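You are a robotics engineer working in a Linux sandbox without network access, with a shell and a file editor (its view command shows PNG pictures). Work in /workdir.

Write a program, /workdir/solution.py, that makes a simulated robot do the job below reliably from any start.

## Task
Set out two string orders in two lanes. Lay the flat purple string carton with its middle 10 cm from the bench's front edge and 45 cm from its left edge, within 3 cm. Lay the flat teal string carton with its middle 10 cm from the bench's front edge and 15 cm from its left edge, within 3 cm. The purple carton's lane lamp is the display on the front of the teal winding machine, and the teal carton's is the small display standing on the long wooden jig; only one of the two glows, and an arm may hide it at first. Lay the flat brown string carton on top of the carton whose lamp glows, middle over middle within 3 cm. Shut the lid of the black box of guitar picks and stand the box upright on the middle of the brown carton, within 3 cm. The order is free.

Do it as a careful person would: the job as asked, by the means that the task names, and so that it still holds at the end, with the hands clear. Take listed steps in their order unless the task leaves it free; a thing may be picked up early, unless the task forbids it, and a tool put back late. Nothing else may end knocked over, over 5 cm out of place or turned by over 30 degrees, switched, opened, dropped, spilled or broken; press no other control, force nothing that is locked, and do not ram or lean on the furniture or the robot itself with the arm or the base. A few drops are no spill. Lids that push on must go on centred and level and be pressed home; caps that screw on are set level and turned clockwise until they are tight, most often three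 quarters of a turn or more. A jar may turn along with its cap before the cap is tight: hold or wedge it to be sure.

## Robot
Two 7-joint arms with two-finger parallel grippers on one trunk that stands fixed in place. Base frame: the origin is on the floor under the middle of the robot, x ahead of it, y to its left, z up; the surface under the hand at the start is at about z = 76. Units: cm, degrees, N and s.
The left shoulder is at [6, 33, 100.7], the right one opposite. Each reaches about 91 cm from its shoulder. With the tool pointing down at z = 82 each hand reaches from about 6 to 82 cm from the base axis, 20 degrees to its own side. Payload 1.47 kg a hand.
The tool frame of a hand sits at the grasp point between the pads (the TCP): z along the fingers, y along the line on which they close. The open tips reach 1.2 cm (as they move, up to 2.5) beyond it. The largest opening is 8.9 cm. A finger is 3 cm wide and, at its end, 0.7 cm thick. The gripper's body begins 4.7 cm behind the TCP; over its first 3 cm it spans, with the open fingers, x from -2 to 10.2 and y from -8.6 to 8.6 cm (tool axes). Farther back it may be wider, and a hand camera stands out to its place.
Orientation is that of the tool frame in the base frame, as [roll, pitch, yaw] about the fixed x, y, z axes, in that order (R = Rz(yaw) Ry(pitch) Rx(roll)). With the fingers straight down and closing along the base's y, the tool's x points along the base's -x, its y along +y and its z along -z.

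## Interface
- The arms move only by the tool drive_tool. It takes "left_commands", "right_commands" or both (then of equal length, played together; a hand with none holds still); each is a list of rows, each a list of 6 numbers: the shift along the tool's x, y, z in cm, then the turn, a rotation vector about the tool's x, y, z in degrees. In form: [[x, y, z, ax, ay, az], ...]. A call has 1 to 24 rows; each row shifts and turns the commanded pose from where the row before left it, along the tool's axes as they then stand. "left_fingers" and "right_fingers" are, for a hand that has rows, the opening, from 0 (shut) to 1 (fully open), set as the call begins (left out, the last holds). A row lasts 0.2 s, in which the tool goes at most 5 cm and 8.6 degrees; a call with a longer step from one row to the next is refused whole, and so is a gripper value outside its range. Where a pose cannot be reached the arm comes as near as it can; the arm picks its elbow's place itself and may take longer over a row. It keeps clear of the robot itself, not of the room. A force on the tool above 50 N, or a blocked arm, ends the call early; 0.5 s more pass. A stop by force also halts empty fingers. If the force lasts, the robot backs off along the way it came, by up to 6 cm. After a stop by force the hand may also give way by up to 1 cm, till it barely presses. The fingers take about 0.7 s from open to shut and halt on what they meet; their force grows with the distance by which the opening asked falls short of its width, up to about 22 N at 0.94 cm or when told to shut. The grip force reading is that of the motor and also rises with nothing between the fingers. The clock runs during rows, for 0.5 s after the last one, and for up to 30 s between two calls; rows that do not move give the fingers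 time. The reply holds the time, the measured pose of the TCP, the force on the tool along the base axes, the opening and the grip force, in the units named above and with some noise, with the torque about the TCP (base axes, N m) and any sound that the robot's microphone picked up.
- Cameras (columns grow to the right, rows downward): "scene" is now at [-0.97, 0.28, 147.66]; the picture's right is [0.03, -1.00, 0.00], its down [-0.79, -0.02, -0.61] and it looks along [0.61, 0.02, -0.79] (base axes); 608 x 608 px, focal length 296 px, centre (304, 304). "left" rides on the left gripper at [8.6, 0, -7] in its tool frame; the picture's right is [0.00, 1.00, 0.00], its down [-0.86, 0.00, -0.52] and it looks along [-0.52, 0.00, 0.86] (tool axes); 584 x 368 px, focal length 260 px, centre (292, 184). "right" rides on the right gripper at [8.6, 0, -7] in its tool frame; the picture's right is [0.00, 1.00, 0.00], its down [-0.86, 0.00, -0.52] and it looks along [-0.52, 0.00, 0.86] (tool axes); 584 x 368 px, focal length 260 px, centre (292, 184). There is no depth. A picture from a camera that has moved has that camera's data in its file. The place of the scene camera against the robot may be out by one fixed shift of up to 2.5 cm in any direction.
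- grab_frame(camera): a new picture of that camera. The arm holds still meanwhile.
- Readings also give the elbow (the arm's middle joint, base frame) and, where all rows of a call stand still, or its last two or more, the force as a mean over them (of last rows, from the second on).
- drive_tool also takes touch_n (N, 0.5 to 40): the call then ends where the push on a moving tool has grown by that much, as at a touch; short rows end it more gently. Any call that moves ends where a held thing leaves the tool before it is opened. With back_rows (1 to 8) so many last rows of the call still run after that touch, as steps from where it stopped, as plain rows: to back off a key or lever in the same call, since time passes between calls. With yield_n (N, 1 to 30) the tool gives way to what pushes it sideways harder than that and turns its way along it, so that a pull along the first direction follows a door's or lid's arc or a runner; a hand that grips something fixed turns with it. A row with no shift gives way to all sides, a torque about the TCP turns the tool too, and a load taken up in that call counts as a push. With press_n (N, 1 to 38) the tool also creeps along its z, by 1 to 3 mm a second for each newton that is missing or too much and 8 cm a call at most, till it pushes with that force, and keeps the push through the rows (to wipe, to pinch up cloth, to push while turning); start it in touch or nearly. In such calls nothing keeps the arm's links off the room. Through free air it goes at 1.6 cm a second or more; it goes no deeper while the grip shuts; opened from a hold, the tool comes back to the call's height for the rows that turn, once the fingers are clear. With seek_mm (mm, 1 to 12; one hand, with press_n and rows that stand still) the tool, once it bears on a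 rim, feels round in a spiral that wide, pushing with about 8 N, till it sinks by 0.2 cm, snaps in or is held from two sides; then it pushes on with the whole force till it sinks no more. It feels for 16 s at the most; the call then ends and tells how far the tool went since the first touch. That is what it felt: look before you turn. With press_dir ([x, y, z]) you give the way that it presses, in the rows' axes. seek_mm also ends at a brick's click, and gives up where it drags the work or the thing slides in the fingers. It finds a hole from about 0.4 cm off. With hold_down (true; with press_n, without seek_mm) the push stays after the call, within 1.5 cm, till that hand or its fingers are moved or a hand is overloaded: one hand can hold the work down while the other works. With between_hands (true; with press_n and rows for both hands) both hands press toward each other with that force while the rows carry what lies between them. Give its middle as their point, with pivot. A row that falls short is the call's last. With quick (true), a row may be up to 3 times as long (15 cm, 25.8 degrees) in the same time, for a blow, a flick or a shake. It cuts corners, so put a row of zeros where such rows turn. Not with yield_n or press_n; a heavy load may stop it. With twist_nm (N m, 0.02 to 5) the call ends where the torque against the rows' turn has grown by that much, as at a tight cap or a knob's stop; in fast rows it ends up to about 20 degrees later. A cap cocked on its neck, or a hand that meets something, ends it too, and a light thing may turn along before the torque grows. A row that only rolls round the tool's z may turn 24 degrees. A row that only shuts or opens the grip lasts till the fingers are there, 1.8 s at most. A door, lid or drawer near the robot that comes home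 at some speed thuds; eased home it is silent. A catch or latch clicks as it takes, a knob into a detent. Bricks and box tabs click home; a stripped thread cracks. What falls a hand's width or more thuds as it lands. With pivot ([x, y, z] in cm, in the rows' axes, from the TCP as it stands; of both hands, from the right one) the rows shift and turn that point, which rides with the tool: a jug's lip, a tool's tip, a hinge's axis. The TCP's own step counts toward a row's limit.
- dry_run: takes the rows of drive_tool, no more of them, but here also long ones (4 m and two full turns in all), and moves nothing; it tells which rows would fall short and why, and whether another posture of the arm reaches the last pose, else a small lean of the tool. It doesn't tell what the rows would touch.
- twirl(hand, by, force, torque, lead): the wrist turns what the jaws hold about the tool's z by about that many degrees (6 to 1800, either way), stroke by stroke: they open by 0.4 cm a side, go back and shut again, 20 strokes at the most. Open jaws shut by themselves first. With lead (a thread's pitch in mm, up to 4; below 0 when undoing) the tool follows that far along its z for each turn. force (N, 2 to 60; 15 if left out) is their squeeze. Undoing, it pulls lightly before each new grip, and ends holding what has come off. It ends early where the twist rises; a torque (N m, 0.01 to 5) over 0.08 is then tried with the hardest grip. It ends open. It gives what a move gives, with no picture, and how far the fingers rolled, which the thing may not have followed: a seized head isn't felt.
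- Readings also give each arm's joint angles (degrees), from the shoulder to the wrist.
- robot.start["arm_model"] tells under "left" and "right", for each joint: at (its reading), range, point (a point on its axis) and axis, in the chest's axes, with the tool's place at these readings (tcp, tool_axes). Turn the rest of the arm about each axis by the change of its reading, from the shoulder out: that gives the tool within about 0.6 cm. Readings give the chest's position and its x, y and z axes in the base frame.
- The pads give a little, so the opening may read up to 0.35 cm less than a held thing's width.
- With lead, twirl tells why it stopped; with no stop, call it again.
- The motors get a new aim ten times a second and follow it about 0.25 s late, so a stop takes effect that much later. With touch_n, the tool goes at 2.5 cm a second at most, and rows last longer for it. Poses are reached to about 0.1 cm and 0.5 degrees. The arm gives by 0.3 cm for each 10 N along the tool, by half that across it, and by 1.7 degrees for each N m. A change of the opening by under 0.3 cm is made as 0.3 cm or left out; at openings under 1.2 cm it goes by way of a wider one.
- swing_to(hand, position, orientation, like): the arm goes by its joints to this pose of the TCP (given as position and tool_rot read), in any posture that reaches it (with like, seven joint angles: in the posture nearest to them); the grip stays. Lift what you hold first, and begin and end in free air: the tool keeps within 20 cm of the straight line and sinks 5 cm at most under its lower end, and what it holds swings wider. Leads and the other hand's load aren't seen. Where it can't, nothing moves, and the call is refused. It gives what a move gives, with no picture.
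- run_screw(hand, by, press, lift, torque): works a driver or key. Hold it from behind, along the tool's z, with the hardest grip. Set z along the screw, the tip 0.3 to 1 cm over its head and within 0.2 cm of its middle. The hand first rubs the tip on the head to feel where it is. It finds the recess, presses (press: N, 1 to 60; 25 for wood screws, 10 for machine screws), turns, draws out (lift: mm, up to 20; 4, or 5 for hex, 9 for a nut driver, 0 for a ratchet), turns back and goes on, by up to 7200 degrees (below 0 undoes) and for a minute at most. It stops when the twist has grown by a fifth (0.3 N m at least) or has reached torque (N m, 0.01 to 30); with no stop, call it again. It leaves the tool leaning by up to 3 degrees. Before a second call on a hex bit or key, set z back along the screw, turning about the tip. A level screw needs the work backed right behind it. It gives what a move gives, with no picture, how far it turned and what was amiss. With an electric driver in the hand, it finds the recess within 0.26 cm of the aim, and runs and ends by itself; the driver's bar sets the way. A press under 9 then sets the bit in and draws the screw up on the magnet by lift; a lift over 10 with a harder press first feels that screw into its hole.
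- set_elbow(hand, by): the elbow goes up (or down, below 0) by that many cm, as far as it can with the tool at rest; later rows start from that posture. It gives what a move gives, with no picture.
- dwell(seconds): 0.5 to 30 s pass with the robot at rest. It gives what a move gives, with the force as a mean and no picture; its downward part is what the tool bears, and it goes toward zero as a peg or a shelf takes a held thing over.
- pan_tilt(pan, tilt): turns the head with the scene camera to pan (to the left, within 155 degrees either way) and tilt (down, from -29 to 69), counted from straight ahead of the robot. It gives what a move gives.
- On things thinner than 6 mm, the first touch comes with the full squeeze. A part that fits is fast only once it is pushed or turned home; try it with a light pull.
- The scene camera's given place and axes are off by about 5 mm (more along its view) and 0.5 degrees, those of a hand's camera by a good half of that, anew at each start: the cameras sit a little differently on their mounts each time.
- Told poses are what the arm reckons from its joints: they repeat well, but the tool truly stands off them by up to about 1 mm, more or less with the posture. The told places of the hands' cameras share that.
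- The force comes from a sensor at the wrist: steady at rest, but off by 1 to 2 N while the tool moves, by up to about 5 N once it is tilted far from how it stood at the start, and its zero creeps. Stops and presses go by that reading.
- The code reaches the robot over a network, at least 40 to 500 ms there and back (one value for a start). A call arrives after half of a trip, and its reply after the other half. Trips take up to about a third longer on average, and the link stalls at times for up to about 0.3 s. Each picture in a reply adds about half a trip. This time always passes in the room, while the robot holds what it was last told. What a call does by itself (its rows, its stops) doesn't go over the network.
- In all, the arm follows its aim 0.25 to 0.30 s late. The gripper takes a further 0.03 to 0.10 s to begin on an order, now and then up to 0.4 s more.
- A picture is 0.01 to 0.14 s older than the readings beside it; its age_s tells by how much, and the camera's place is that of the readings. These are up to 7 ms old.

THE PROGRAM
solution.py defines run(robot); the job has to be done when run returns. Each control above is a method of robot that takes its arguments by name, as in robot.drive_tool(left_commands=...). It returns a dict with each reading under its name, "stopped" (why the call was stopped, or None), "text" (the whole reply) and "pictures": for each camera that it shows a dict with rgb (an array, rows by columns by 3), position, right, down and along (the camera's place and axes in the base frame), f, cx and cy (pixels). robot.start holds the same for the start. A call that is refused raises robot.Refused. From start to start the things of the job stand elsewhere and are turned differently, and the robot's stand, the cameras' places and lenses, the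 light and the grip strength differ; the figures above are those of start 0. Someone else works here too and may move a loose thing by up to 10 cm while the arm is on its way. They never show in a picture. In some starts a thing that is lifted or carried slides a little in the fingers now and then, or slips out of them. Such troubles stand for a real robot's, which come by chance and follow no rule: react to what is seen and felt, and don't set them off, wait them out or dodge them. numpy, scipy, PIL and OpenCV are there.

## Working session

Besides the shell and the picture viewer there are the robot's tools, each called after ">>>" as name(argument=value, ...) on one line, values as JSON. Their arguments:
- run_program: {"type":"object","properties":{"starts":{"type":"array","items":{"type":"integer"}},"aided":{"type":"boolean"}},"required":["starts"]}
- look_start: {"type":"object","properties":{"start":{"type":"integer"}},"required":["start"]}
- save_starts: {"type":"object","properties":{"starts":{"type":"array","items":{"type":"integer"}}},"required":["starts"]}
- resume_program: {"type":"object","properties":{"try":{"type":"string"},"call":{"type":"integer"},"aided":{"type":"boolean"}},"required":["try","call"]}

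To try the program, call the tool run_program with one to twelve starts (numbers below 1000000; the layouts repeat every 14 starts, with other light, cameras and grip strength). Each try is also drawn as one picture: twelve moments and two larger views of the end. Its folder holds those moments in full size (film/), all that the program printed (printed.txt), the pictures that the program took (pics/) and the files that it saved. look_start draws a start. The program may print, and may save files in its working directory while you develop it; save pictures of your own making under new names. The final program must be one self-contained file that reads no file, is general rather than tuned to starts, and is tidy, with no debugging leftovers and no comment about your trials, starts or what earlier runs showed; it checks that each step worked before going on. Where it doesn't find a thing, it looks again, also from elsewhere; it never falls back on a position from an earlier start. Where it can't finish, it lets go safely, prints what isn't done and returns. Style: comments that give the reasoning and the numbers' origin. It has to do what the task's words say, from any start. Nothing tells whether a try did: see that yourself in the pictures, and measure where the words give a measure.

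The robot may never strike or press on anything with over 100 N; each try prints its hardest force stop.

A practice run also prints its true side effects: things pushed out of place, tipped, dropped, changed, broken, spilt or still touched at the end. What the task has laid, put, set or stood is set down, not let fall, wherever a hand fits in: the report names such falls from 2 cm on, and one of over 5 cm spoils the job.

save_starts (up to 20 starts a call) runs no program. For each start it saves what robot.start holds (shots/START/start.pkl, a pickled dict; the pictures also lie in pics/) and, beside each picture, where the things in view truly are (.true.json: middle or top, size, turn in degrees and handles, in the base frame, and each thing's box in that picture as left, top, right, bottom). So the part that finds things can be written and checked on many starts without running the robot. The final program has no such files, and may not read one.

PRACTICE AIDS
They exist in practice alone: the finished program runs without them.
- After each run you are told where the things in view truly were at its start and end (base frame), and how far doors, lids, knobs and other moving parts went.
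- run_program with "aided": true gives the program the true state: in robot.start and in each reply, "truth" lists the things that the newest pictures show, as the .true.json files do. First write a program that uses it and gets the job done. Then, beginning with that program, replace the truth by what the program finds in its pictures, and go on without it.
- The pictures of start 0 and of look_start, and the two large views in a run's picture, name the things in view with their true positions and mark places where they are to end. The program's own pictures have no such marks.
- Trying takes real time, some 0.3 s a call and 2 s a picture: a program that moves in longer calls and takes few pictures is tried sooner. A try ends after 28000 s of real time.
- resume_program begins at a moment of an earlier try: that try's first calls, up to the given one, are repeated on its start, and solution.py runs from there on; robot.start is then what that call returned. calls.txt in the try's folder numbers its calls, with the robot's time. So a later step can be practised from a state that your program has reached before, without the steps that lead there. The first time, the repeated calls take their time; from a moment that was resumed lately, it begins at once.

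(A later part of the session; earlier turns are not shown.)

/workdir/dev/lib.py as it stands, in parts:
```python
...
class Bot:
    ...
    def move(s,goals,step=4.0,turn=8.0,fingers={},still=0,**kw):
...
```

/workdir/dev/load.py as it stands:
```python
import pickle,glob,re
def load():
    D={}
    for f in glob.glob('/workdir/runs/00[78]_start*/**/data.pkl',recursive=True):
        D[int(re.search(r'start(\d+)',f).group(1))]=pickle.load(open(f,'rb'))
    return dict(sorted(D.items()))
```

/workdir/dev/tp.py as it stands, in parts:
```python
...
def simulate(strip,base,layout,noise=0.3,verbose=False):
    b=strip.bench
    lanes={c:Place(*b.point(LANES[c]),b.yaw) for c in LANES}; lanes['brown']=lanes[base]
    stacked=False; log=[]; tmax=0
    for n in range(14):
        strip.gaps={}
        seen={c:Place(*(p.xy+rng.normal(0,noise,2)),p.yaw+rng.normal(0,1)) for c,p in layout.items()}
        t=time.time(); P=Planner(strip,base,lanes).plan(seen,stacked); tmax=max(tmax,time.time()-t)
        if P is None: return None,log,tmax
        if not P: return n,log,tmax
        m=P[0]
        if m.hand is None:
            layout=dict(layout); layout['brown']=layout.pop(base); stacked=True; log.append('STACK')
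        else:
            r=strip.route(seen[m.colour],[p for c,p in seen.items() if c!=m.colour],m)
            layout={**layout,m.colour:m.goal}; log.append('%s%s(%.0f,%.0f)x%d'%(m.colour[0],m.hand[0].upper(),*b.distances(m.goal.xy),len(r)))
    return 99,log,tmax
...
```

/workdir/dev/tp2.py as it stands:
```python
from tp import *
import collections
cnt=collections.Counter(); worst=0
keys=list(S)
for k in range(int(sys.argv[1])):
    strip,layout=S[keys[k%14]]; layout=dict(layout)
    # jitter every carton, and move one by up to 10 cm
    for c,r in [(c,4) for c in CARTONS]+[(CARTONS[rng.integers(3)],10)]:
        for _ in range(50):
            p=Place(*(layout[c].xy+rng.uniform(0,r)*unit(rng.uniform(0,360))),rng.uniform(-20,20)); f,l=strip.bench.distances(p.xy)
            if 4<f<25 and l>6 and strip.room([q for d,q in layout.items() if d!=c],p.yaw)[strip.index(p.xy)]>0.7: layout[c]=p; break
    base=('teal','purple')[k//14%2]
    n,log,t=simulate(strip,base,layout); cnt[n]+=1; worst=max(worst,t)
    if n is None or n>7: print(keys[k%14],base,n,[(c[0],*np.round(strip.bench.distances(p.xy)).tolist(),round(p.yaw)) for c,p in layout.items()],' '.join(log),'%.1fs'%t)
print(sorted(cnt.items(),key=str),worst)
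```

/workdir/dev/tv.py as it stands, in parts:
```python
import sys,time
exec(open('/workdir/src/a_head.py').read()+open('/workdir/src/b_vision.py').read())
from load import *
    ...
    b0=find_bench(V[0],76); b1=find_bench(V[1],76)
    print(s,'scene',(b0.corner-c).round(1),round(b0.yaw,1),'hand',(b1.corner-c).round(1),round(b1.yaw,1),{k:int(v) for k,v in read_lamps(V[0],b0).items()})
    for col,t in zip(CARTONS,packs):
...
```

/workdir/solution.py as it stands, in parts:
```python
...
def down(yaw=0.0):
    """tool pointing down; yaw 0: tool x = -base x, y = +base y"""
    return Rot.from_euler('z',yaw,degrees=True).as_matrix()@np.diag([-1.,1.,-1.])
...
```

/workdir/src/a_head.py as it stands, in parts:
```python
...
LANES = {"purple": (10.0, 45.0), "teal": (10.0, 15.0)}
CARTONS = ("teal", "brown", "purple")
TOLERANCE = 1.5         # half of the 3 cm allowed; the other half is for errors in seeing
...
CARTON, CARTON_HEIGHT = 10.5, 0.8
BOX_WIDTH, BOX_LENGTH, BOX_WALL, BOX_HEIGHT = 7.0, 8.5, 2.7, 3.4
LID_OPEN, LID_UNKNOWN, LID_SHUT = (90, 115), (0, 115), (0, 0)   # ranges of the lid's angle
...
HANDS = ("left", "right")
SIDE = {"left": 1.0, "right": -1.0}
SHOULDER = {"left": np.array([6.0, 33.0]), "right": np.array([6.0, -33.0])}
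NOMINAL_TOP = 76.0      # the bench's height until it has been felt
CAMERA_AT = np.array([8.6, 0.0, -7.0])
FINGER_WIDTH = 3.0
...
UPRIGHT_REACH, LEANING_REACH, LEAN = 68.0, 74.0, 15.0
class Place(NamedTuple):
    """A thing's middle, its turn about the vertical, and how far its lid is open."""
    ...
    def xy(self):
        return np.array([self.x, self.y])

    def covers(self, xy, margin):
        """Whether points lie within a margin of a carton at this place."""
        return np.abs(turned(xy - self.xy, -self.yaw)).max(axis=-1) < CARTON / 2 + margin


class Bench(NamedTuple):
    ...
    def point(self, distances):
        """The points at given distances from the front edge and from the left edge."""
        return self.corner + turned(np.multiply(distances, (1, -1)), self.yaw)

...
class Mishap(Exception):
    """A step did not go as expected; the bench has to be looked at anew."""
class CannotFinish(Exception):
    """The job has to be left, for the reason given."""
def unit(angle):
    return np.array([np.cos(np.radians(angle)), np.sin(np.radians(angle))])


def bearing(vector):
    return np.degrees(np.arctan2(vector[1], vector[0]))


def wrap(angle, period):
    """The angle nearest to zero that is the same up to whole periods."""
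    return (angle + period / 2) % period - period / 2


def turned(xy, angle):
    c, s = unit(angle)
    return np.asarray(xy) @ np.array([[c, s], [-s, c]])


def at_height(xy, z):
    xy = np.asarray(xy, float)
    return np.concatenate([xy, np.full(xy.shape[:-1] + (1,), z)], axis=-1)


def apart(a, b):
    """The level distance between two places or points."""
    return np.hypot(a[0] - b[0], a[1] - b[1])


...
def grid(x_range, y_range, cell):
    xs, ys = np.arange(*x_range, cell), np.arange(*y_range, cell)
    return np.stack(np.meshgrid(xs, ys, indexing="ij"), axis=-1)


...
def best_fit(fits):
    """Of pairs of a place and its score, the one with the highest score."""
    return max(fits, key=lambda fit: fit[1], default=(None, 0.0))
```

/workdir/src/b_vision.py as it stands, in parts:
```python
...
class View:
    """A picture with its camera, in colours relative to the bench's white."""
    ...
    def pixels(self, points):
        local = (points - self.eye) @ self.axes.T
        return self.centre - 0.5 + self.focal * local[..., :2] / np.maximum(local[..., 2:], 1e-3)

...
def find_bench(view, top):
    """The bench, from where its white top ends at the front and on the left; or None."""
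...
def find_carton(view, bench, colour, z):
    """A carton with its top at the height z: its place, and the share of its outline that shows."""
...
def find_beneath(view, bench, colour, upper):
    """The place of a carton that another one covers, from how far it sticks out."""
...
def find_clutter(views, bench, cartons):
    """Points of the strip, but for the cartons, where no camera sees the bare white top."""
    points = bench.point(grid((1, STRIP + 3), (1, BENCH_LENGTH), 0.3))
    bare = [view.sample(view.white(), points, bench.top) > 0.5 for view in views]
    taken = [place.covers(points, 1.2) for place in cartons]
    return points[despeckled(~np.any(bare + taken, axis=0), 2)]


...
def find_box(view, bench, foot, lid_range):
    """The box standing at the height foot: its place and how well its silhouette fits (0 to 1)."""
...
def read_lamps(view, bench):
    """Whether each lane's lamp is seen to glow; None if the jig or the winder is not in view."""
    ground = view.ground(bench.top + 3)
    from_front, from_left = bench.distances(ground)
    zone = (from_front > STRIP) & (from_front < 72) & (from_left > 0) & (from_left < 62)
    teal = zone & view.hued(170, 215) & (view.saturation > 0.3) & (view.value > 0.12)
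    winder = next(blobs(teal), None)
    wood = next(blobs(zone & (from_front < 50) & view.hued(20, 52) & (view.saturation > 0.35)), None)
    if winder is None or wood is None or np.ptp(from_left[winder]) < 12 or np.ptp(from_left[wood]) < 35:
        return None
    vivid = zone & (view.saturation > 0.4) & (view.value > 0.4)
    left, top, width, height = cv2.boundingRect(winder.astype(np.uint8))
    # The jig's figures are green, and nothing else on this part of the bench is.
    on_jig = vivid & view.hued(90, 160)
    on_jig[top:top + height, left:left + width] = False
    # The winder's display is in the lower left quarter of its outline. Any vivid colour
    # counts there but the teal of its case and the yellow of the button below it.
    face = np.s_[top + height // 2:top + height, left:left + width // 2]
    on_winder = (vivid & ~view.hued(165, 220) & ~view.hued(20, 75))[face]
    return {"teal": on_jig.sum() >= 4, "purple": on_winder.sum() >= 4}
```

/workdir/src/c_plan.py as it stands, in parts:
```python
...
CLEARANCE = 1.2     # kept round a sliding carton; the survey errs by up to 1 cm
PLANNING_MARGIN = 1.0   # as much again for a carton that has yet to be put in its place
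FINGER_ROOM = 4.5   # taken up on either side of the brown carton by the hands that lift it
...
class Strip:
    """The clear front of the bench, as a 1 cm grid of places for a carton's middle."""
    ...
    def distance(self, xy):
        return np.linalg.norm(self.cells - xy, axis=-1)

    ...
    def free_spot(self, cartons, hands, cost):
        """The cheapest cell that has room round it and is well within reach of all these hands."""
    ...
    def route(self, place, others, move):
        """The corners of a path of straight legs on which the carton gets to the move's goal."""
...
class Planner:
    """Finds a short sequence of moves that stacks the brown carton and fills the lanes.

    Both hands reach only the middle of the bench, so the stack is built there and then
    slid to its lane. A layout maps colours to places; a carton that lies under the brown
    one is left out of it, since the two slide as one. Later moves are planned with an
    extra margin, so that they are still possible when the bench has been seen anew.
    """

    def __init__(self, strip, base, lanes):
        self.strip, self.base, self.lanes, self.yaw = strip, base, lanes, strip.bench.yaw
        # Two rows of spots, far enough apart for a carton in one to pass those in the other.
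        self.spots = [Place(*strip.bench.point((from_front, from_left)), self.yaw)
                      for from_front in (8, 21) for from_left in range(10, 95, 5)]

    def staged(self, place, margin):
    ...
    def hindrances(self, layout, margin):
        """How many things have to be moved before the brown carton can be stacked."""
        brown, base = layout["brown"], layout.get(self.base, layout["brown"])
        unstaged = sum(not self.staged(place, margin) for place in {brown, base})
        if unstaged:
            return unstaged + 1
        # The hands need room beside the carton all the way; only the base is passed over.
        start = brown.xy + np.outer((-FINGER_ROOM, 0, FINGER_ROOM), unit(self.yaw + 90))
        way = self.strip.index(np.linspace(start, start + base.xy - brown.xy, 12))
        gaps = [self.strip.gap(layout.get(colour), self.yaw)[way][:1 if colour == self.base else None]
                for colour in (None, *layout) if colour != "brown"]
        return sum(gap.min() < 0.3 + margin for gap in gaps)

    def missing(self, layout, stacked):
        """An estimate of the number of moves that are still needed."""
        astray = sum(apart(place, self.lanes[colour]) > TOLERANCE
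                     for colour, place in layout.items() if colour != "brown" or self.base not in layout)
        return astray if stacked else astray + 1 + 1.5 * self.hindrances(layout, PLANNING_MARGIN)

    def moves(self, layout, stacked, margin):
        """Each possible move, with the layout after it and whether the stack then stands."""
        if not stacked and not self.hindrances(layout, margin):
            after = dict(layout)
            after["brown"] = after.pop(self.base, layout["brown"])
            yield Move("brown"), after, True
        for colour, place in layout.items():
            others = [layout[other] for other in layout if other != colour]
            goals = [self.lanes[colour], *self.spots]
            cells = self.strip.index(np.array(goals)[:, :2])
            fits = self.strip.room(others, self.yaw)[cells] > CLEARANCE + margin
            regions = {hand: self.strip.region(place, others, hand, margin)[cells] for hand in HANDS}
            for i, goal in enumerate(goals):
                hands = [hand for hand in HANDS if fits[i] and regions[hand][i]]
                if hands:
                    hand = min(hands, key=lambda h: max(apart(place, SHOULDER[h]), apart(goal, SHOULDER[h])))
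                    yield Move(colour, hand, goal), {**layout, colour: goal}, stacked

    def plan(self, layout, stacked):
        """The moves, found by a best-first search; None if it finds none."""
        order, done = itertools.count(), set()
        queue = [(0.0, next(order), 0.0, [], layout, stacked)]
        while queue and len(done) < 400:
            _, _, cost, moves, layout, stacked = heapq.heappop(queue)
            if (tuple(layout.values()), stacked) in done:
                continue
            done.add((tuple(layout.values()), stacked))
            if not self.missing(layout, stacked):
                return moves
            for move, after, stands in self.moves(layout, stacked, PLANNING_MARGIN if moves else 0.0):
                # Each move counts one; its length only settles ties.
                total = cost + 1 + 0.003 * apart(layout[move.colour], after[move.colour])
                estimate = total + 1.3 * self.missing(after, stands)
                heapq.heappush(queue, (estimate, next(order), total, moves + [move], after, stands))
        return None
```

```bash
cd /workdir && cat > dev/ed.py <<'E'
def edit(path,pairs):
    s=open('/workdir/'+path).read()
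    for a,b in pairs:
        assert s.count(a)==1,(a,s.count(a))
        s=s.replace(a,b)
    open('/workdir/'+path,'w').write(s)
E
cd dev && python3 - <<'E'
from ed import edit
edit('src/c_plan.py',[
("range(10, 95, 5)","range(9, 90, 3)"),
("            return unstaged + 1\n","            return unstaged\n"),
("astray + 1 + 1.5 * self","astray + 1 + self"),
("total + 1.3 * self","total + 1.2 * self"),
("len(done) < 400","len(done) < 1000"),
("                if hands:\n","                if hands and (apart(place, goal) > TOLERANCE or abs(wrap(place.yaw - goal.yaw, 90)) > 5):\n"),
])
E
python3 tp.py && timeout 550 python3 tp2.py 280
```

```text
14 teal 6 bL(21,42)x1 pR(8,57)x1 tL(8,27)x1 STACK bL(10,15)x1 pL(10,45)x1 0.2s
14 purple 4 tL(10,15)x1 pR(8,60)x1 STACK bR(10,45)x1 0.1s
15 teal 6 tL(8,30)x1 pR(21,63)x1 bL(8,48)x1 STACK bL(10,15)x1 pR(10,45)x1 0.7s
15 purple 5 bL(10,45)x1 tL(10,15)x1 pR(8,63)x1 STACK bR(10,45)x1 0.1s
16 teal 5 bR(8,48)x1 tL(8,27)x1 STACK bL(10,15)x1 pR(10,45)x1 0.2s
16 purple 4 pR(8,66)x1 tL(10,15)x1 STACK bR(10,45)x1 0.1s
17 teal 5 bL(8,48)x1 tL(8,30)x1 STACK bL(10,15)x1 pR(10,45)x1 0.1s
17 purple 5 bL(10,45)x1 pR(8,63)x1 STACK bR(10,45)x1 tL(10,15)x1 0.1s
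18 teal 4 tL(8,27)x1 STACK bL(10,15)x1 pR(10,45)x1 0.1s
18 purple 3 tL(10,15)x1 STACK bR(10,45)x1 0.1s
19 teal 5 bL(21,48)x1 tL(8,33)x1 STACK bL(10,15)x1 pL(10,45)x1 0.1s
19 purple 4 bL(21,51)x1 tL(10,15)x1 STACK bL(10,45)x1 0.1s
20 teal 6 pL(8,15)x3 tL(21,60)x4 STACK pL(8,30)x1 bL(10,15)x2 pL(10,45)x1 1.7s
20 purple 4 pR(21,60)x1 tL(10,15)x1 STACK bR(10,45)x1 0.1s
21 teal 4 tL(21,33)x1 STACK pR(10,45)x1 bL(10,15)x1 0.1s
21 purple 3 tL(10,15)x1 STACK bR(10,45)x1 0.1s
22 teal 4 tL(8,27)x1 STACK bL(10,15)x1 pR(10,45)x1 0.1s
22 purple 4 pR(8,72)x1 tL(10,15)x1 STACK bR(10,45)x1 0.1s
23 teal 6 bL(8,36)x2 pR(21,63)x1 tL(8,54)x3 STACK bL(10,15)x1 pR(10,45)x1 0.4s
23 purple 4 bL(8,42)x1 STACK tL(10,15)x1 bR(10,45)x1 0.1s
24 teal 7 tL(8,30)x1 tL(10,15)x1 pR(8,66)x1 tL(8,30)x1 STACK bL(10,15)x1 pL(10,45)x1 1.1s
24 purple 4 pR(8,66)x1 tL(10,15)x1 STACK bL(10,45)x1 0.1s
25 teal 4 tL(8,27)x1 STACK bL(10,15)x1 pR(10,45)x1 0.1s
25 purple 3 pR(10,45)x1 STACK tL(10,15)x1 0.1s
26 teal 5 pR(21,66)x1 tL(8,24)x1 STACK bL(10,15)x1 pR(10,45)x1 0.2s
26 purple 5 tL(10,15)x1 bL(21,42)x1 pR(8,51)x2 STACK bR(10,45)x1 0.1s
27 teal 5 bL(8,48)x2 tL(8,30)x1 STACK bL(10,15)x1 pR(10,45)x1 0.3s
27 purple 3 STACK tL(10,15)x1 bR(10,45)x1 0.0s
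[(3, 10), (4, 68), (5, 163), (6, 38), (7, 1)] 2.7843244075775146
```

```bash
cd /workdir/dev && python3 - <<'E'
from ed import edit
edit('src/c_plan.py',[
("PLANNING_MARGIN = 1.0   # as much again for a carton that has yet to be put in its place","PLANNING_MARGIN = 0.8   # extra for later moves, since each look places things a little differently"),
("""    one is left out of it, since the two slide as one. Later moves are planned with an
    extra margin, so that they are still possible when the bench has been seen anew.
""","""    one is left out of it, since the two slide as one.
"""),
("""                # Each move counts one; its length only settles ties.
                total = cost + 1 + 0.003 * apart(layout[move.colour], after[move.colour])
                estimate = total + 1.2 * self.missing(after, stands)
""","""                # A metre of way counts like a further move, and a mean move is 30 cm long.
                total = cost + 1 + 0.01 * apart(layout[move.colour], after[move.colour])
                estimate = total + 1.3 * self.missing(after, stands)
"""),
("""    def plan(self, layout, stacked):
        \"\"\"The moves, found by a best-first search; None if it finds none.\"\"\"
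""","""    def plan(self, layout, stacked, pending):
        \"\"\"The pending moves if the next can be made; else new ones by best-first search, or None.\"\"\"
        if pending and any(move == pending[0] for move, _, _ in self.moves(layout, stacked, 0.0)):
            return pending
"""),
("len(done) < 1000","len(done) < 2000"),
])
edit('dev/tp.py',[("stacked=False; log=[];","stacked=False; P=[]; log=[];"),(".plan(seen,stacked)",".plan(seen,stacked,P[1:])")])
E
python3 tp.py && timeout 550 python3 tp2.py 140
```

```text
14 teal 5 bL(21,42)x1 tL(8,27)x1 STACK pL(10,45)x1 bL(10,15)x1 0.3s
14 purple 4 tL(10,15)x1 pR(8,60)x1 STACK bR(10,45)x1 0.1s
15 teal 6 tL(8,30)x1 pR(21,63)x1 bL(8,48)x1 STACK bL(10,15)x1 pR(10,45)x1 0.4s
15 purple 5 bL(21,48)x1 pR(8,63)x1 tL(10,15)x1 STACK bR(10,45)x1 0.1s
16 teal 5 bR(8,48)x1 tL(8,27)x1 STACK bL(10,15)x1 pR(10,45)x1 0.3s
16 purple 4 pR(8,66)x1 tL(10,15)x1 STACK bR(10,45)x1 0.1s
17 teal 5 bL(8,48)x1 tL(8,30)x1 STACK bL(10,15)x1 pR(10,45)x1 0.1s
17 purple 5 bL(10,45)x1 pR(8,63)x1 STACK bR(10,45)x1 tL(10,15)x1 0.1s
18 teal 4 tL(8,24)x1 STACK bL(10,15)x1 pR(10,45)x1 0.1s
18 purple 3 tL(10,15)x1 STACK bR(10,45)x1 0.1s
19 teal 5 bL(21,48)x1 tL(8,30)x1 STACK bL(10,15)x1 pL(10,45)x1 0.1s
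19 purple 4 bL(21,51)x1 tL(10,15)x1 STACK bL(10,45)x1 0.1s
20 teal 5 bL(8,48)x2 tL(8,30)x1 STACK bL(10,15)x1 pR(10,45)x1 0.2s
20 purple 4 pR(21,60)x1 tL(10,15)x1 STACK bR(10,45)x1 0.1s
21 teal 4 tL(21,33)x1 STACK bL(10,15)x1 pR(10,45)x1 0.1s
21 purple 3 tL(10,15)x1 STACK bR(10,45)x1 0.1s
22 teal 4 tL(8,27)x1 STACK bL(10,15)x1 pR(10,45)x1 0.1s
22 purple 3 STACK tL(10,15)x1 bR(10,45)x1 0.1s
23 teal 6 bL(8,36)x2 pR(21,63)x1 tL(8,54)x3 STACK bL(10,15)x1 pR(10,45)x1 0.6s
23 purple 5 pR(21,57)x1 bL(8,42)x1 tL(10,15)x1 STACK bR(10,45)x1 0.1s
24 teal 5 tL(8,30)x1 pR(8,66)x1 STACK bL(10,15)x1 pL(10,45)x1 0.2s
24 purple 4 pR(8,66)x1 tL(10,15)x1 STACK bL(10,45)x1 0.1s
25 teal 4 tL(8,27)x1 STACK bL(10,15)x1 pR(10,45)x1 0.1s
25 purple 4 pR(8,60)x1 tL(10,15)x1 STACK bR(10,45)x1 0.1s
26 teal 5 pR(21,66)x1 tL(8,27)x1 STACK bL(10,15)x1 pR(10,45)x1 0.2s
26 purple 5 tL(10,15)x1 bL(21,42)x1 pR(8,51)x2 STACK bR(10,45)x1 0.1s
27 teal 5 bL(8,48)x1 tL(8,30)x1 STACK bL(10,15)x1 pR(10,45)x1 0.3s
27 purple 3 STACK tL(10,15)x1 bR(10,45)x1 0.1s
[(3, 5), (4, 33), (5, 89), (6, 13)] 0.9776437282562256
```

```bash
cd /workdir && cat > src/d_motion.py <<'E'
# ---------------------------------------------------------------- moving

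# Openings, and how far the fingertips then stand out beyond the tool's point (measured by touch).
SHUT, NARROW, WIDE, OPEN = 0.0, 0.6, 0.75, 1.0
TIPS = {SHUT: 2.45, NARROW: 2.22, WIDE: 1.95}
ROWS_A_CALL = 24
SAFE_HEIGHT = NOMINAL_TOP + 16      # the fingertips pass 2 cm over the open lid
GUARD = 6.0                         # a push above the force sensor's drift that harms nothing


class Pose(NamedTuple):
    """A pose with the fingers down: heading points to the camera's side, lean tips them that way."""
    x: float
    y: float
    z: float
    heading: float
    lean: float = 0.0

    @property
    def axes(self):
        return Rotation.from_euler("ZY", [self.heading, -self.lean], degrees=True).as_matrix() @ np.diag([1, -1, -1])

    def shifted(self, xy=(0.0, 0.0), z=0.0):
        return self._replace(x=self.x + xy[0], y=self.y + xy[1], z=self.z + z)


# Beside the shoulders, out of the cameras' sight and of the other arm's way.
PARK = {hand: Pose(32.0, 50.0 * SIDE[hand], 108.0, 30.0 * SIDE[hand]) for hand in HANDS}


def outward(hand, xy):
    """The direction from a hand's shoulder; headings within a right angle of it suit the wrist."""
    return bearing(np.subtract(xy[:2], SHOULDER[hand]))


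def camera_over(xy, z, heading, lean=LEAN):
    """The pose that holds the camera at a point. With LEAN, the rows above the fingers look straight down."""
    return Pose(*(at_height(xy, z) - Pose(0, 0, 0, heading, lean).axes @ CAMERA_AT), heading, lean)


class Arms:
    """The robot's controls, in terms of poses in the base frame."""

    def __init__(self, robot):
        self.robot, self.reply = robot, robot.start

    def axes(self, hand):
        return Rotation.from_euler("xyz", self.reply[hand + "_tool_rot"], degrees=True).as_matrix()

    def pose(self, hand):
        side = self.axes(hand)[:, 0]
        return Pose(*self.reply[hand + "_position"], bearing(side), np.degrees(np.arcsin(side[2])))

    def width(self, hand):
        return self.reply[hand + "_gripper_width"]

    def picture(self, camera):
        return self.robot.grab_frame(camera=camera)["pictures"][camera]

    def unwind(self):
        """Swing to the parking poses with every joint near mid-range; the wrists start near a stop."""
        for hand, pose in PARK.items():
            self.reply = self.robot.swing_to(hand=hand, position=list(pose[:3]), orientation=[180, 0, pose.heading],
                                             like=[-30, -25, 0, 125, 0, 80, 0])

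    def follow(self, paths, opening=None, **options):
        """Go through poses, one a row; tell whether all went by without a stop."""
        rows = {}
        for hand, path in paths.items():
            poses = [Pose(*pose) for pose in path]
            axes = [self.axes(hand)] + [pose.axes for pose in poses]
            shifts = np.diff([pose[:3] for pose in (self.pose(hand), *poses)], axis=0)
            rows[hand] = [np.append(shift @ before, Rotation.from_matrix(before.T @ after).as_rotvec(degrees=True))
                          .round(4).tolist() for shift, before, after in zip(shifts, axes, axes[1:])]
            if opening is not None:
                options[hand + "_fingers"] = opening
        for first in range(0, max(map(len, rows.values())), ROWS_A_CALL):
            commands = {hand + "_commands": rows[hand][first:first + ROWS_A_CALL] for hand in rows}
            self.reply = self.robot.drive_tool(**commands, **options)
            if self.reply["stopped"]:
                return False
        return True

    def lines(self, goals, step, rest=0):
        """Straight paths in equally many rows, of at most step cm and 8 degrees, then rows at rest."""
        changes = np.array([np.subtract(goal, self.pose(hand)) for hand, goal in goals.items()])
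        count = int(max(np.linalg.norm(changes[:, :3], axis=1).max() / step,
                        np.linalg.norm(changes[:, 3:], axis=1).max() / 8)) + 1
        return {hand: [*np.linspace(self.pose(hand), goal, count + 1)[1:], *[goal] * rest]
                for hand, goal in goals.items()}

    def move(self, goals, step=4.0, rest=0, **options):
        """Go straight to poses, where nothing should be in the way."""
        if not self.follow(self.lines(goals, step, rest), **options):
            raise Mishap(f"a move was stopped: {self.reply['stopped']}")

    def touch(self, hand, lowest, step=0.25, force=3.0):
        """Sink slowly till the hand bears on something; its height there, or else the lowest."""
        self.follow(self.lines({hand: self.pose(hand)._replace(z=lowest)}, step), touch_n=force)
        return self.pose(hand).z

    def set_fingers(self, hand, opening):
        """Five rows at rest are 1 s, which covers the fingers' 0.7 s and their delay."""
        self.follow({hand: [self.pose(hand)] * 5}, opening)

    def travel(self, goals, opening=None):
        """Go over everything to poses, or to the safe height above them; an idle hand parks."""
        low = {hand: self.pose(hand)._replace(z=SAFE_HEIGHT) for hand in HANDS if self.pose(hand).z < SAFE_HEIGHT - 1}
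        if low:
            self.move(low, step=3.0)
        above = {hand: goal._replace(z=max(goal.z, SAFE_HEIGHT)) for hand, goal in {**PARK, **goals}.items()}
        self.move(above, rest=2, opening=opening)
        if any(apart(self.pose(hand), above[hand]) > 1.0 for hand in goals):
            raise Mishap("a hand fell short of its goal")

    def come_down(self, goals, opening):
        """Travel to poses and sink to them, ready to stop at anything that is in the way."""
        self.travel(goals, opening)
        self.move(goals, step=2.0, rest=1, touch_n=GUARD)


E
cat > src/e_job.py <<'E'
# ---------------------------------------------------------------- the job

ROUNDS = 40             # an undisturbed job takes up to 10; the rest is for mishaps
SURVEY_HEIGHT = 48.0    # from here the two hands' cameras take in the whole strip
CLOSE_HEIGHT = 32.0     # from here one takes in the box with its open lid
GRIP_HEIGHT = 2.8       # above the box's foot: the fingertips then clear a carton beside it


class Job:
    """What is known of the bench, and the steps that change it."""

    def __init__(self, robot):
        self.arms = Arms(robot)
        self.bench = self.strip = self.base = None
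        self.places, self.pending = {}, []
        self.lid_range = LID_OPEN
        self.lifted = False     # whether the brown carton may lie on its base by now
        self.stale = True       # whether anything may have changed since the last survey

    # -------- what the places mean

    def lane(self, colour):
        return Place(*self.bench.point(LANES[colour]), self.bench.yaw)

    def piled(self):
        """Whether the brown carton lies on its base, if only by a part."""
        return self.lifted and self.places["brown"].covers(self.places[self.base].xy, CARTON / 2 - 0.5)

    def stacked(self):
        return apart(self.places["brown"], self.places[self.base]) < TOLERANCE

    def surface(self, xy, margin=0.0):
        """The height of the bench, or of the highest carton within a margin of a point."""
        layers = [2 if colour == "brown" and self.piled() else 1
                  for colour in CARTONS if self.places[colour].covers(np.array(xy[:2]), margin)]
        return self.bench.top + CARTON_HEIGHT * max(layers, default=0)

    def cartons(self):
        return [self.places[colour] for colour in CARTONS]

    def undone(self):
        """The parts of the job that the last look did not show as done."""
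        known = len(self.places) == 4 and self.base
        done = {f"the {colour} carton in its lane": known and apart(self.places[colour], self.lane(colour)) < TOLERANCE
                for colour in LANES}
        done["the brown carton on the lit one"] = known and self.stacked()
        done["the lid shut"] = self.lid_range == LID_SHUT
        done["the box on the brown carton"] = known and apart(self.places["box"], self.places["brown"]) < TOLERANCE
        return [part for part in done if not done[part]]

    # -------- looking

    def look(self, aims, height):
        """Views from straight above points, one for each hand that has an aim and a heading."""
        self.arms.travel({hand: camera_over(xy, self.bench.top + height, heading) for hand, (xy, heading) in aims.items()})
        return [View(self.arms.picture(hand), self.bench.top) for hand in aims]

    def scene_views(self):
        """The head's view over the whole bench, then from other directions."""
        for pan, tilt in ((8, 42), (22, 34), (-6, 50)):
            self.arms.robot.pan_tilt(pan=pan, tilt=tilt)
            yield View(self.arms.picture("scene"), NOMINAL_TOP, from_hand=False)

    def lamp_views(self):
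        """The head's views, then nearer ones by the left hand, which looks ahead and down."""
        yield from self.scene_views()
        for from_left in (30, 40):
            eye = self.bench.point((0, from_left))
            self.arms.travel({"left": camera_over(eye, self.bench.top + 40, self.bench.yaw, lean=60)})
            yield View(self.arms.picture("left"), self.bench.top)

    def find_base(self):
        """The colour whose lamp glows; as just one does, a jig that stays dark means purple."""
        dark = 0
        for view in self.lamp_views():
            glowing = read_lamps(view, self.bench)
            if glowing is not None and len(glowing) == 1:
                return glowing[0]
            dark += glowing == []
        if dark >= 2:
            return "purple"
        raise CannotFinish("cannot tell which lamp glows")

    def measure_bench(self):
        """Find the bench's corner with a hand's camera, which is truer than the head's, and feel its height."""
        for from_left in (25, 15, 35):
            view, = self.look({"left": (self.bench.point((13, from_left)), self.bench.yaw)}, SURVEY_HEIGHT)
            if find_bench(view, self.bench.top):
                break
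        else:
            raise CannotFinish("the bench's corner was not found")
        strip = Strip(self.bench, find_clutter([view], self.bench, []))
        spot = strip.free_spot([], ["left"], strip.distance(self.lane("teal").xy))
        expected = NOMINAL_TOP + TIPS[SHUT]
        self.arms.come_down({"left": Pose(*spot, expected + 3, outward("left", spot))}, SHUT)
        top = self.arms.touch("left", expected - 3) - TIPS[SHUT]
        self.bench = find_bench(view, top) or self.bench._replace(top=top)

    def locate(self, name, views):
        """A thing's place in the view that shows it best, or None; a nearer view counts as better."""
        if name == "box":
            foot = self.surface(self.places["box"]) if "box" in self.places else self.bench.top
            fits, least = [find_box(view, self.bench, foot, self.lid_range) for view in views], 0.7
        else:
            z = self.bench.top + CARTON_HEIGHT * (2 if name == "brown" and self.lifted and self.piled() else 1)
            fits, least = [find_carton(view, self.bench, name, z) for view in views], 0.35
        return best_fit((place, score - 0.005 * apart(place, view.eye))
                        for (place, score), view in zip(fits, views) if score > least)[0]

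    def survey(self):
        """Find everything from above; where something is not found, look from elsewhere."""
        for shift in ((0, 0), (0, -12), (0, 12), (-6, 0), (6, 0)):
            views = self.look({hand: (self.bench.point(np.add((15, from_left), shift)), self.bench.yaw)
                               for hand, from_left in zip(HANDS, (25, 75))}, SURVEY_HEIGHT)
            found = {name: self.locate(name, views) for name in (*CARTONS, "box")}
            brown, base = found["brown"], found[self.base]
            if self.lifted and brown and (base is None or brown.covers(base.xy, CARTON / 2 + 0.7)):
                nearest = min(views, key=lambda view: apart(view.eye, brown))
                found[self.base] = find_beneath(nearest, self.bench, self.base, brown)
            if all(found.values()):
                self.places, self.stale = found, False
                self.strip = Strip(self.bench, find_clutter(views, self.bench, self.cartons()))
                return
        raise CannotFinish("not found: " + ", ".join(name for name in found if found[name] is None))

    def confirm(self, name, hand):
        """Look closely at a thing just before going for it, since it may have been moved."""
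        believed = self.places[name]
        view, = self.look({hand: (believed.xy, outward(hand, believed))}, CLOSE_HEIGHT)
        place = self.locate(name, [view])
        if place is None or apart(place, believed) > 3:
            self.stale = True
            raise Mishap(f"the {name} is not where it was seen")
        if name == "brown" and self.piled():
            self.places[self.base] = find_beneath(view, self.bench, self.base, place)
        self.places[name] = place
        if apart(place, believed) > 1.2:
            raise Mishap(f"the {name} lies a little off where it was seen")
        return place

    # -------- acting

    def nearest_hand(self, *points):
        return min(HANDS, key=lambda hand: max(apart(point, SHOULDER[hand]) for point in points))

    def come_down(self, goals, opening):
        self.stale = True
        self.arms.come_down(goals, opening)

    def shut_lid(self):
        """Sweep the lid over from behind with shut fingers, then ease it home."""
        hand = self.nearest_hand(self.places["box"])
        box = self.confirm("box", hand)
        foot, hinge = self.surface(box), box.xy + BOX_LENGTH / 2 * unit(box.yaw)
        # The fingers meet the lid with their flat side, which is the thinner way.
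        heading = outward(hand, box) + wrap(box.yaw + 90 - outward(hand, box), 180)

        def tips(behind, height):
            return {hand: Pose(*(hinge + behind * unit(box.yaw)), foot + height + TIPS[SHUT], heading)}

        self.come_down(tips(5, 9), SHUT)
        self.lid_range = LID_UNKNOWN
        # An arc of 6.5 to 7 cm round the hinge keeps the tips on the 8.5 cm lid.
        for behind, height in ((-1, 9), (-3, 8.5), (-5, 7), (-6, 5.5), (-6.5, 4.4)):
            self.arms.move(tips(behind, height), step=0.5, touch_n=GUARD)
        top = self.arms.touch(hand, foot + BOX_HEIGHT + TIPS[SHUT] - 1, step=0.08, force=4.0) - TIPS[SHUT]
        if abs(top - foot - BOX_HEIGHT) > 0.4:
            raise Mishap("the lid was not felt at the height of a shut box")
        self.lid_range = LID_SHUT

    def slide(self, move, layout):
        """Press on a carton's middle with two spread fingertips and draw it along, then turn it square."""
        hand, others = move.hand, [layout[colour] for colour in layout if colour != move.colour]
        corners = self.strip.route(layout[move.colour], others, move)
        place = self.confirm(move.colour, hand)
        # Leaning outward adds reach, and lifts the hand's body over the tools behind the strip.
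        heading = outward(hand, max([place, *corners], key=lambda point: apart(point, SHOULDER[hand])))
        depth = np.dot((TIPS[NARROW], FINGER_WIDTH / 2), unit(LEAN))
        contact = Pose(*place.xy, self.surface(place) + depth, heading, LEAN)
        self.come_down({hand: contact.shifted(z=1.2)}, NARROW)
        felt = self.arms.touch(hand, contact.z - 1.2)
        DEBUG("touch", round(felt - contact.z, 2))
        if abs(felt - contact.z) > 0.5:
            raise Mishap(f"the {move.colour} carton was not felt under the fingers")
        press = {"press_n": 5.0, "press_dir": (-contact.axes[2]).tolist()}
        self.arms.move({hand: self.arms.pose(hand)}, rest=2, **press)
        for x, y in corners:
            self.arms.move({hand: self.arms.pose(hand)._replace(x=x, y=y)}, step=1.2, **press)
        square = heading + wrap(move.goal.yaw - place.yaw, 90)
        self.arms.move({hand: self.arms.pose(hand)._replace(x=move.goal.x, y=move.goal.y, heading=square)},
                       rest=1, **press)

    def squeeze(self, xy=(0.0, 0.0), z=0.0, rest=0):
        """Shift the carton between the hands. It stays put at 10 N and 2.5 cm/s; short calls notice a drop."""
        calls = int(np.hypot(*xy) / 3) + 1
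        for _ in range(calls):
            goals = {hand: self.arms.pose(hand).shifted(np.divide(xy, calls), z / calls) for hand in HANDS}
            self.arms.move(goals, step=0.3 if z else 0.5, rest=rest, press_n=10.0, between_hands=True)
            span = apart(*map(self.arms.pose, HANDS))
            DEBUG("span", round(span, 2))
            if abs(span - CARTON - FINGER_WIDTH) > 0.7:
                raise Mishap("the brown carton is not between the hands")

    def stack(self):
        """Lift the brown carton by two opposite sides, between the hands, onto its base."""
        hand = self.nearest_hand(self.places["brown"], self.places[self.base])
        if not self.piled():
            self.confirm(self.base, hand)
        brown, base = self.confirm("brown", hand), self.places[self.base]
        beside = {}
        for hand in HANDS:
            # The cameras point away from each other. The tips hover 0.25 cm over what lies
            # beneath them: the bench, or the base if the carton is on it and has to be put right.
            heading = brown.yaw + 90 * SIDE[hand]
            fingers = brown.xy + turned(grid((CARTON / 2, 9.5), (-3.7, 4), 3.7), heading)
            raised = self.piled() and (base.covers(brown.xy, 0) or base.covers(fingers, 0.3).any())
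            z = self.bench.top + CARTON_HEIGHT * raised + 0.25 + TIPS[WIDE]
            beside[hand] = Pose(*(brown.xy + (CARTON + FINGER_WIDTH) / 2 * unit(heading)), z, heading)

        def back(pose, distance, z=0.0):
            return pose.shifted(distance * unit(pose.heading), z)

        self.come_down({hand: back(pose, 1.0, z=1.0) for hand, pose in beside.items()}, WIDE)
        self.arms.move({hand: back(pose, 1.0) for hand, pose in beside.items()}, step=0.25, rest=1, touch_n=GUARD)
        self.arms.move({hand: back(pose, 0.2) for hand, pose in beside.items()}, step=0.3, rest=1)
        try:
            self.squeeze(rest=5)
            self.lifted = True
            self.squeeze(z=1.5)
            self.squeeze(base.xy - np.mean([self.arms.pose(hand)[:2] for hand in HANDS], axis=0))
            # Stop 0.1 cm above the base, or the fingertips would take it along as they part.
            lowest = min(self.arms.pose(hand).z for hand in HANDS) - TIPS[WIDE] - 0.25
            self.squeeze(z=self.bench.top + CARTON_HEIGHT + 0.1 - lowest)
            self.places["brown"] = base
        finally:
            self.arms.move({hand: back(self.arms.pose(hand), 1.2) for hand in HANDS}, step=0.3)

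    def carry_box(self, hand, goal):
        """Take the box across its width and carry it just clear of the cartons, so it has no way to fall."""
        box = self.confirm("box", hand)
        heading = outward(hand, box) + wrap(box.yaw - outward(hand, box), 180)
        self.come_down({hand: Pose(*box.xy, self.surface(box) + GRIP_HEIGHT, heading)}, OPEN)
        try:
            self.arms.set_fingers(hand, NARROW)
            self.check_grip(hand)
            way = self.arms.lines({hand: Pose(*goal, 0, self.bench.yaw)._replace(z=self.arms.pose(hand).z)}, 2.0)[hand]
            # 8 cm cover the box's half diagonal and one row.
            way = [Pose(*pose)._replace(z=self.surface(pose, 8) + GRIP_HEIGHT + 1.0) for pose in (self.arms.pose(hand), *way)]
            self.arms.move({hand: way[0]}, step=0.5)
            if not self.arms.follow({hand: way[1:]}):
                raise Mishap(f"carrying the box was stopped: {self.arms.reply['stopped']}")
            self.check_grip(hand)
        finally:
            self.arms.touch(hand, self.surface(self.arms.pose(hand)) + GRIP_HEIGHT - 0.8, step=0.2, force=2.5)
            self.arms.set_fingers(hand, OPEN)
            self.places["box"] = Place(*self.arms.pose(hand)[:2])

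    def check_grip(self, hand):
        DEBUG("grip", self.arms.width(hand))
        if abs(self.arms.width(hand) - BOX_WIDTH) > 0.6:
            raise Mishap("the box is not between the fingers")

    def deliver_box(self):
        """Stand the box on the stack; where no hand reaches both, hand it over by way of the bench."""
        box, brown = self.places["box"], self.places["brown"]
        hand = self.nearest_hand(box, brown)
        if max(apart(box, SHOULDER[hand]), apart(brown, SHOULDER[hand])) < UPRIGHT_REACH:
            self.carry_box(hand, self.confirm("brown", hand).xy)
        else:
            self.carry_box(self.nearest_hand(box), self.strip.free_spot(self.cartons(), HANDS, self.strip.distance(box.xy)))

    def set_box_aside(self):
        """Stand the box as far from the cartons and their lanes as its hand reaches."""
        hand = self.nearest_hand(self.places["box"])
        nearest = np.min([self.strip.distance(place.xy) for place in (*self.cartons(), *map(self.lane, LANES))], axis=0)
        self.carry_box(hand, self.strip.free_spot(self.cartons(), [hand], -nearest))

    def step(self):
        """Do the next thing that is missing: the lid first, as the open box is easily upset."""
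        if self.lid_range != LID_SHUT:
            return self.shut_lid()
        layout = {colour: self.places[colour] for colour in CARTONS if colour != self.base or not self.piled()}
        lanes = {colour: self.lane(colour) for colour in LANES}
        # The stack is slid by its top, but it is the base that has to end in the lane.
        offset = self.places["brown"].xy - self.places[self.base].xy if self.stacked() else 0
        lanes["brown"] = Place(*(lanes[self.base].xy + offset), self.bench.yaw)
        moves = Planner(self.strip, self.base, lanes).plan(layout, self.stacked(), self.pending)
        DEBUG("plan", moves)
        if moves == []:
            return self.deliver_box()
        if moves is None or self.surface(self.places["box"], BOX_WIDTH / 2) > self.bench.top:
            return self.set_box_aside()
        self.pending = moves[1:]
        return self.slide(moves[0], layout) if moves[0].hand else self.stack()

    def work(self):
        self.arms.unwind()
        self.bench = next(filter(None, (find_bench(view, NOMINAL_TOP) for view in self.scene_views())), None)
        if self.bench is None:
            raise CannotFinish("the bench was not found")
        self.base = self.find_base()
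        self.measure_bench()
        DEBUG("bench", self.bench, self.base)
        for _ in range(ROUNDS):
            try:
                if self.stale:
                    self.survey()
                    DEBUG("survey", self)
                if not self.undone():
                    return
                self.step()
            except Mishap as mishap:
                print("Looking again:", mishap)
                self.pending = []
        raise CannotFinish("too many steps went wrong")


def run(robot):
    job = Job(robot)
    try:
        job.work()
        print("The job is done.")
    except (CannotFinish, Mishap, robot.Refused) as reason:
        print(f"Giving up: {reason}. Not done: {'; '.join(job.undone())}.")
    # Every step lets go of what it holds, even when it fails, so the hands can simply leave.
    try:
        job.arms.travel({})
    except (Mishap, robot.Refused) as reason:
        print("The hands could not be parked:", reason)
E
cd dev && python3 - <<'E'
from ed import edit
edit('src/b_vision.py',[
('''"""Whether each lane's lamp is seen to glow; None if the jig or the winder is not in view."""''','''"""The colours whose lamps are seen to glow; None if the jig or the winder is not in view."""'''),
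('''    return {"teal": on_jig.sum() >= 4, "purple": on_winder.sum() >= 4}''','''    return [colour for colour, pixels in (("teal", on_jig), ("purple", on_winder)) if pixels.sum() >= 4]'''),
])
edit('dev/tv.py',[("{k:int(v) for k,v in read_lamps(V[0],b0).items()}","read_lamps(V[0],b0)")])
E
cat > /workdir/dev/debug.py <<'E'


def DEBUG(tag, *values):
    def short(v):
        if isinstance(v, Job):
            return " ".join("%s(%.1f,%.1f,%.0f)" % (k[:2], *p[:3]) for k, p in v.places.items())
        if isinstance(v, Bench):
            return "%.2f %.2f yaw %.2f top %.2f" % (*v.corner, v.yaw, v.top)
        if isinstance(v, list) and v and isinstance(v[0], Move):
            return " ".join("%s%s(%.0f,%.0f)" % (m.colour[0], m.hand[0].upper(), *m.goal[:2]) if m.hand else "STACK" for m in v)
        return str(v)
    with open("log.txt", "a") as f:
        f.write(" ".join([tag, *map(short, values)]) + "\n")
E
cat > /workdir/build.sh <<'E'
#!/bin/bash
# build.sh [final | extra files]
cd /workdir
if [ "$1" = final ]; then cat src/[a-e]_*.py | grep -v '^ *DEBUG(' > solution.py; else cat src/[a-e]_*.py dev/debug.py "$@" > solution.py; fi
python3 -c "import ast;ast.parse(open('solution.py').read())" && wc -l solution.py
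E
chmod +x /workdir/build.sh; /workdir/build.sh
```

```text
1013 solution.py
```

>>> run_program(starts=[14])

```text
start 14: the program ran to its end; ended at 275 s after 130 calls; force stops 0; side effects: none; picture: runs/009_start14/film.png
truly, at the start (base frame, cm): string pack middle [62.0, 24.0, 76.4], turned -90.0 degrees; workbench top [79.6, -12.5, 76.0], turned -90.0 degrees; string pack middle [58.0, 8.7, 76.4], turned -95.0 degrees; string pack middle [49.6, -6.9, 76.4], turned -12.0 degrees; pick box lid middle [50.3, -39.3, 82.9], turned to 100.1 degrees (shut 0.0, open 110.0); pick box middle [55.6, -38.7, 77.3], turned 96.0 degrees; guitar pick middle [53.9, -37.6, 76.5], turned -162.0 degrees; guitar pick middle [57.3, -39.8, 76.5], turned 128.0 degrees; jig tuning key middle [70.8, 6.2, 77.5], turned to 0.0 degrees (shut 0.0, open 360.0); felt dauber middle [72.5, -37.5, 78.0], turned -38.0 degrees; wax tin middle [75.0, -27.0, 77.0], turned -90.0 degrees; sanding stick middle [74.2, -17.2, 76.6], turned -12.0 degrees; string jig middle [75.8, 25.0, 79.3], turned -90.0 degrees; sanding block middle [75.5, -8.0, 77.4], turned -127.0 degrees; polishing pad middle [76.5, -48.5, 77.3]
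truly, at the end (base frame, cm): string pack middle [51.4, 35.6, 76.4], turned -89.0 degrees; workbench top [79.6, -12.5, 76.0], turned -90.0 degrees; string pack middle [51.3, 35.2, 77.2], turned -94.0 degrees; string pack middle [51.2, 5.3, 76.4], turned -12.0 degrees; pick box lid middle [51.3, 35.0, 80.7], turned to -0.0 degrees (shut 0.0, open 110.0); pick box middle [51.3, 35.0, 78.9], turned 90.0 degrees
truly, parts that move: pick box lid turns from 0 (shut) to 110 (open) degrees: 100.1 at the start, -0 to 100.1 on the way, -0 at the end; jig tuning key turns from 0 (shut) to 360 (open) degrees: 0 at the start, 0 to 0 on the way, 0 at the end; polisher switch turns from -11 (shut) to 11 (open) degrees: -11 at the start, -11 to -11 on the way, -11 at the end; speed dial turns from 0 (shut) to 120 (open) degrees: 0 at the start, 0 to 0 on the way, 0 at the end; winder faceplate turns from 0 (shut) to 360 (open) degrees: 0 at the start, 0 to 0 on the way, 0 at the end; polishing wheel turns from 0 (shut) to 360 (open) degrees: 0 at the start, 0 to 0 on the way, 0 at the end
The job is done.
```

```bash
cd /workdir && ls runs/009_start14; cat $(find runs/009_start14 -name log.txt); wc -l src/*
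```

```text
calls.txt
film
film.png
log.txt
pics
printed.txt
solution.py
bench 41.50 50.20 yaw 0.00 top 76.04 teal
survey te(62.4,23.9,-0) br(58.4,8.7,-5) pu(50.0,-6.9,-12) bo(55.2,-38.2,184)
survey te(62.4,23.8,0) br(58.4,8.7,-5) pu(50.0,-6.9,-12) bo(55.6,-37.9,9)
plan bL(63,8) tL(50,23) STACK bL(52,35) pR(52,5)
touch -0.0
survey te(62.4,23.9,0) br(62.7,8.4,-5) pu(50.0,-6.9,-12) bo(55.5,-37.9,10)
plan tL(50,23) STACK bL(52,35) pR(52,5)
touch -0.0
survey te(49.5,23.3,-0) br(62.7,8.4,-5) pu(50.0,-6.9,-12) bo(55.6,-37.9,10)
plan STACK bL(52,35) pR(52,5)
span 13.42
span 13.42
span 13.39
span 13.41
span 13.41
span 13.41
span 13.4
span 13.4
span 13.39
span 13.41
survey te(49.3,23.0,-4) br(49.3,23.0,-4) pu(50.0,-6.9,-12) bo(55.5,-37.9,9)
plan bL(52,35) pR(52,5)
touch -0.01
survey te(51.8,35.1,-4) br(51.8,35.1,-4) pu(50.0,-6.8,-12) bo(55.5,-37.9,12)
plan pL(52,5)
touch 0.03
survey te(51.8,35.0,-4) br(51.8,35.0,-4) pu(51.6,5.3,-12) bo(55.6,-38.0,10)
plan []
grip 6.98
grip 6.98
survey te(51.8,35.0,-4) br(51.8,35.0,-4) pu(51.6,5.3,-12) bo(48.5,-16.7,0)
plan []
grip 6.98
grip 6.98
survey te(51.7,35.0,-4) br(51.7,35.0,-4) pu(51.6,5.4,-12) bo(51.8,34.8,1)
  147 src/a_head.py
  247 src/b_vision.py
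  156 src/c_plan.py
  121 src/d_motion.py
  329 src/e_job.py
 1000 total
```

View /workdir/runs/009_start14/film.png

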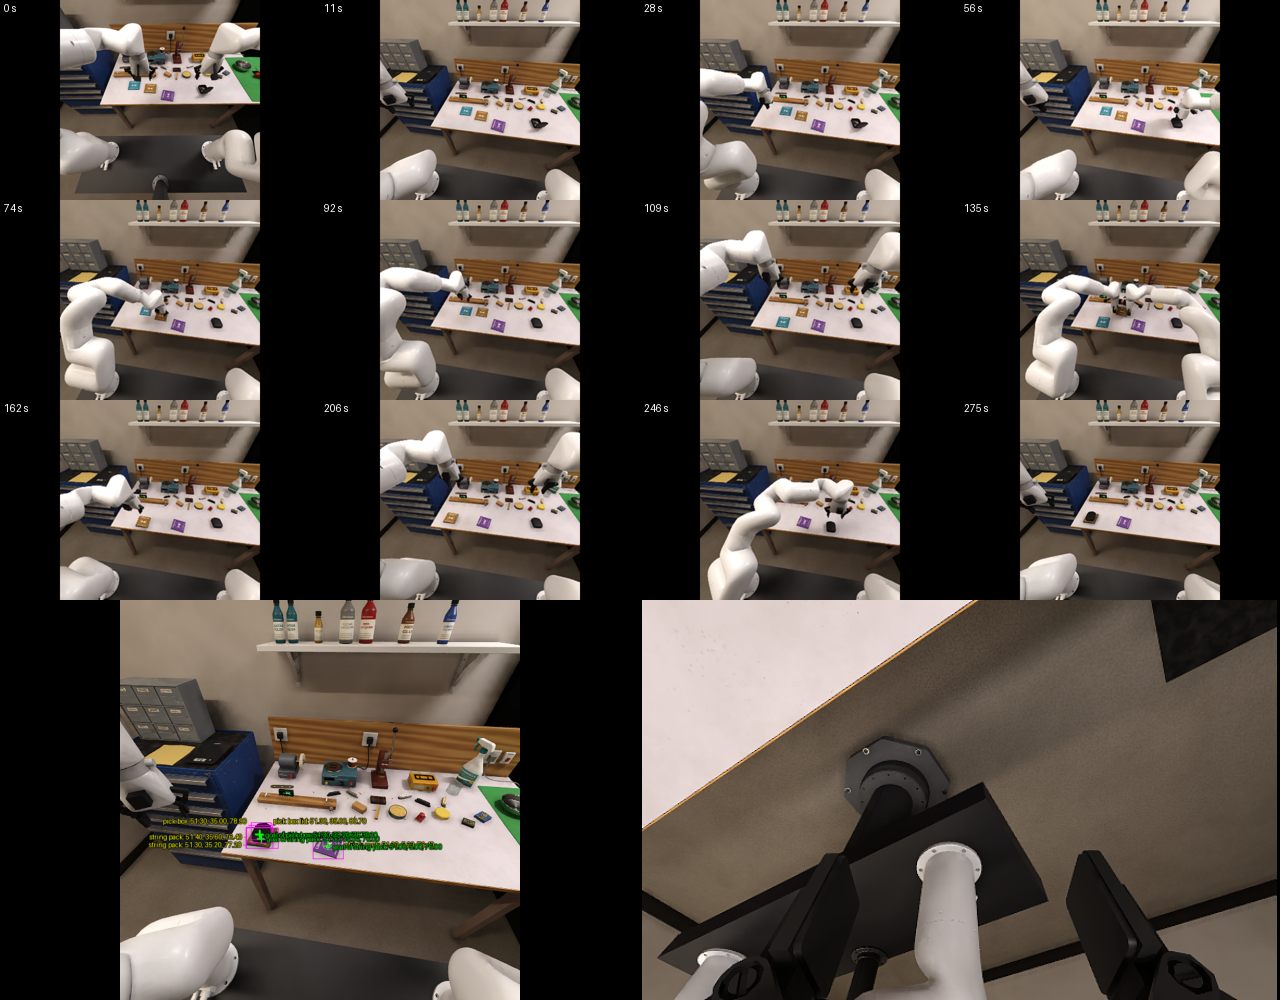

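```bash
cd /workdir && sed -n 28,50p runs/009_start14/calls.txt | cut -c1-330
```

```text
28 61.6 s grab_frame
29 61.9 s grab_frame
30 65.8 s drive_tool
31 66.1 s grab_frame
32 68.1 s drive_tool
33 73.7 s drive_tool
34 75.9 s drive_tool
35 77.3 s drive_tool
36 78.9 s drive_tool
37 80.0 s drive_tool
38 81.9 s drive_tool
39 84.7 s drive_tool
40 84.9 s grab_frame
41 85.2 s grab_frame
42 89.3 s drive_tool
43 89.5 s grab_frame
44 91.5 s drive_tool
45 97.1 s drive_tool
46 99.3 s drive_tool
47 100.7 s drive_tool
48 103.7 s drive_tool
49 104.8 s drive_tool
50 106.6 s drive_tool
```

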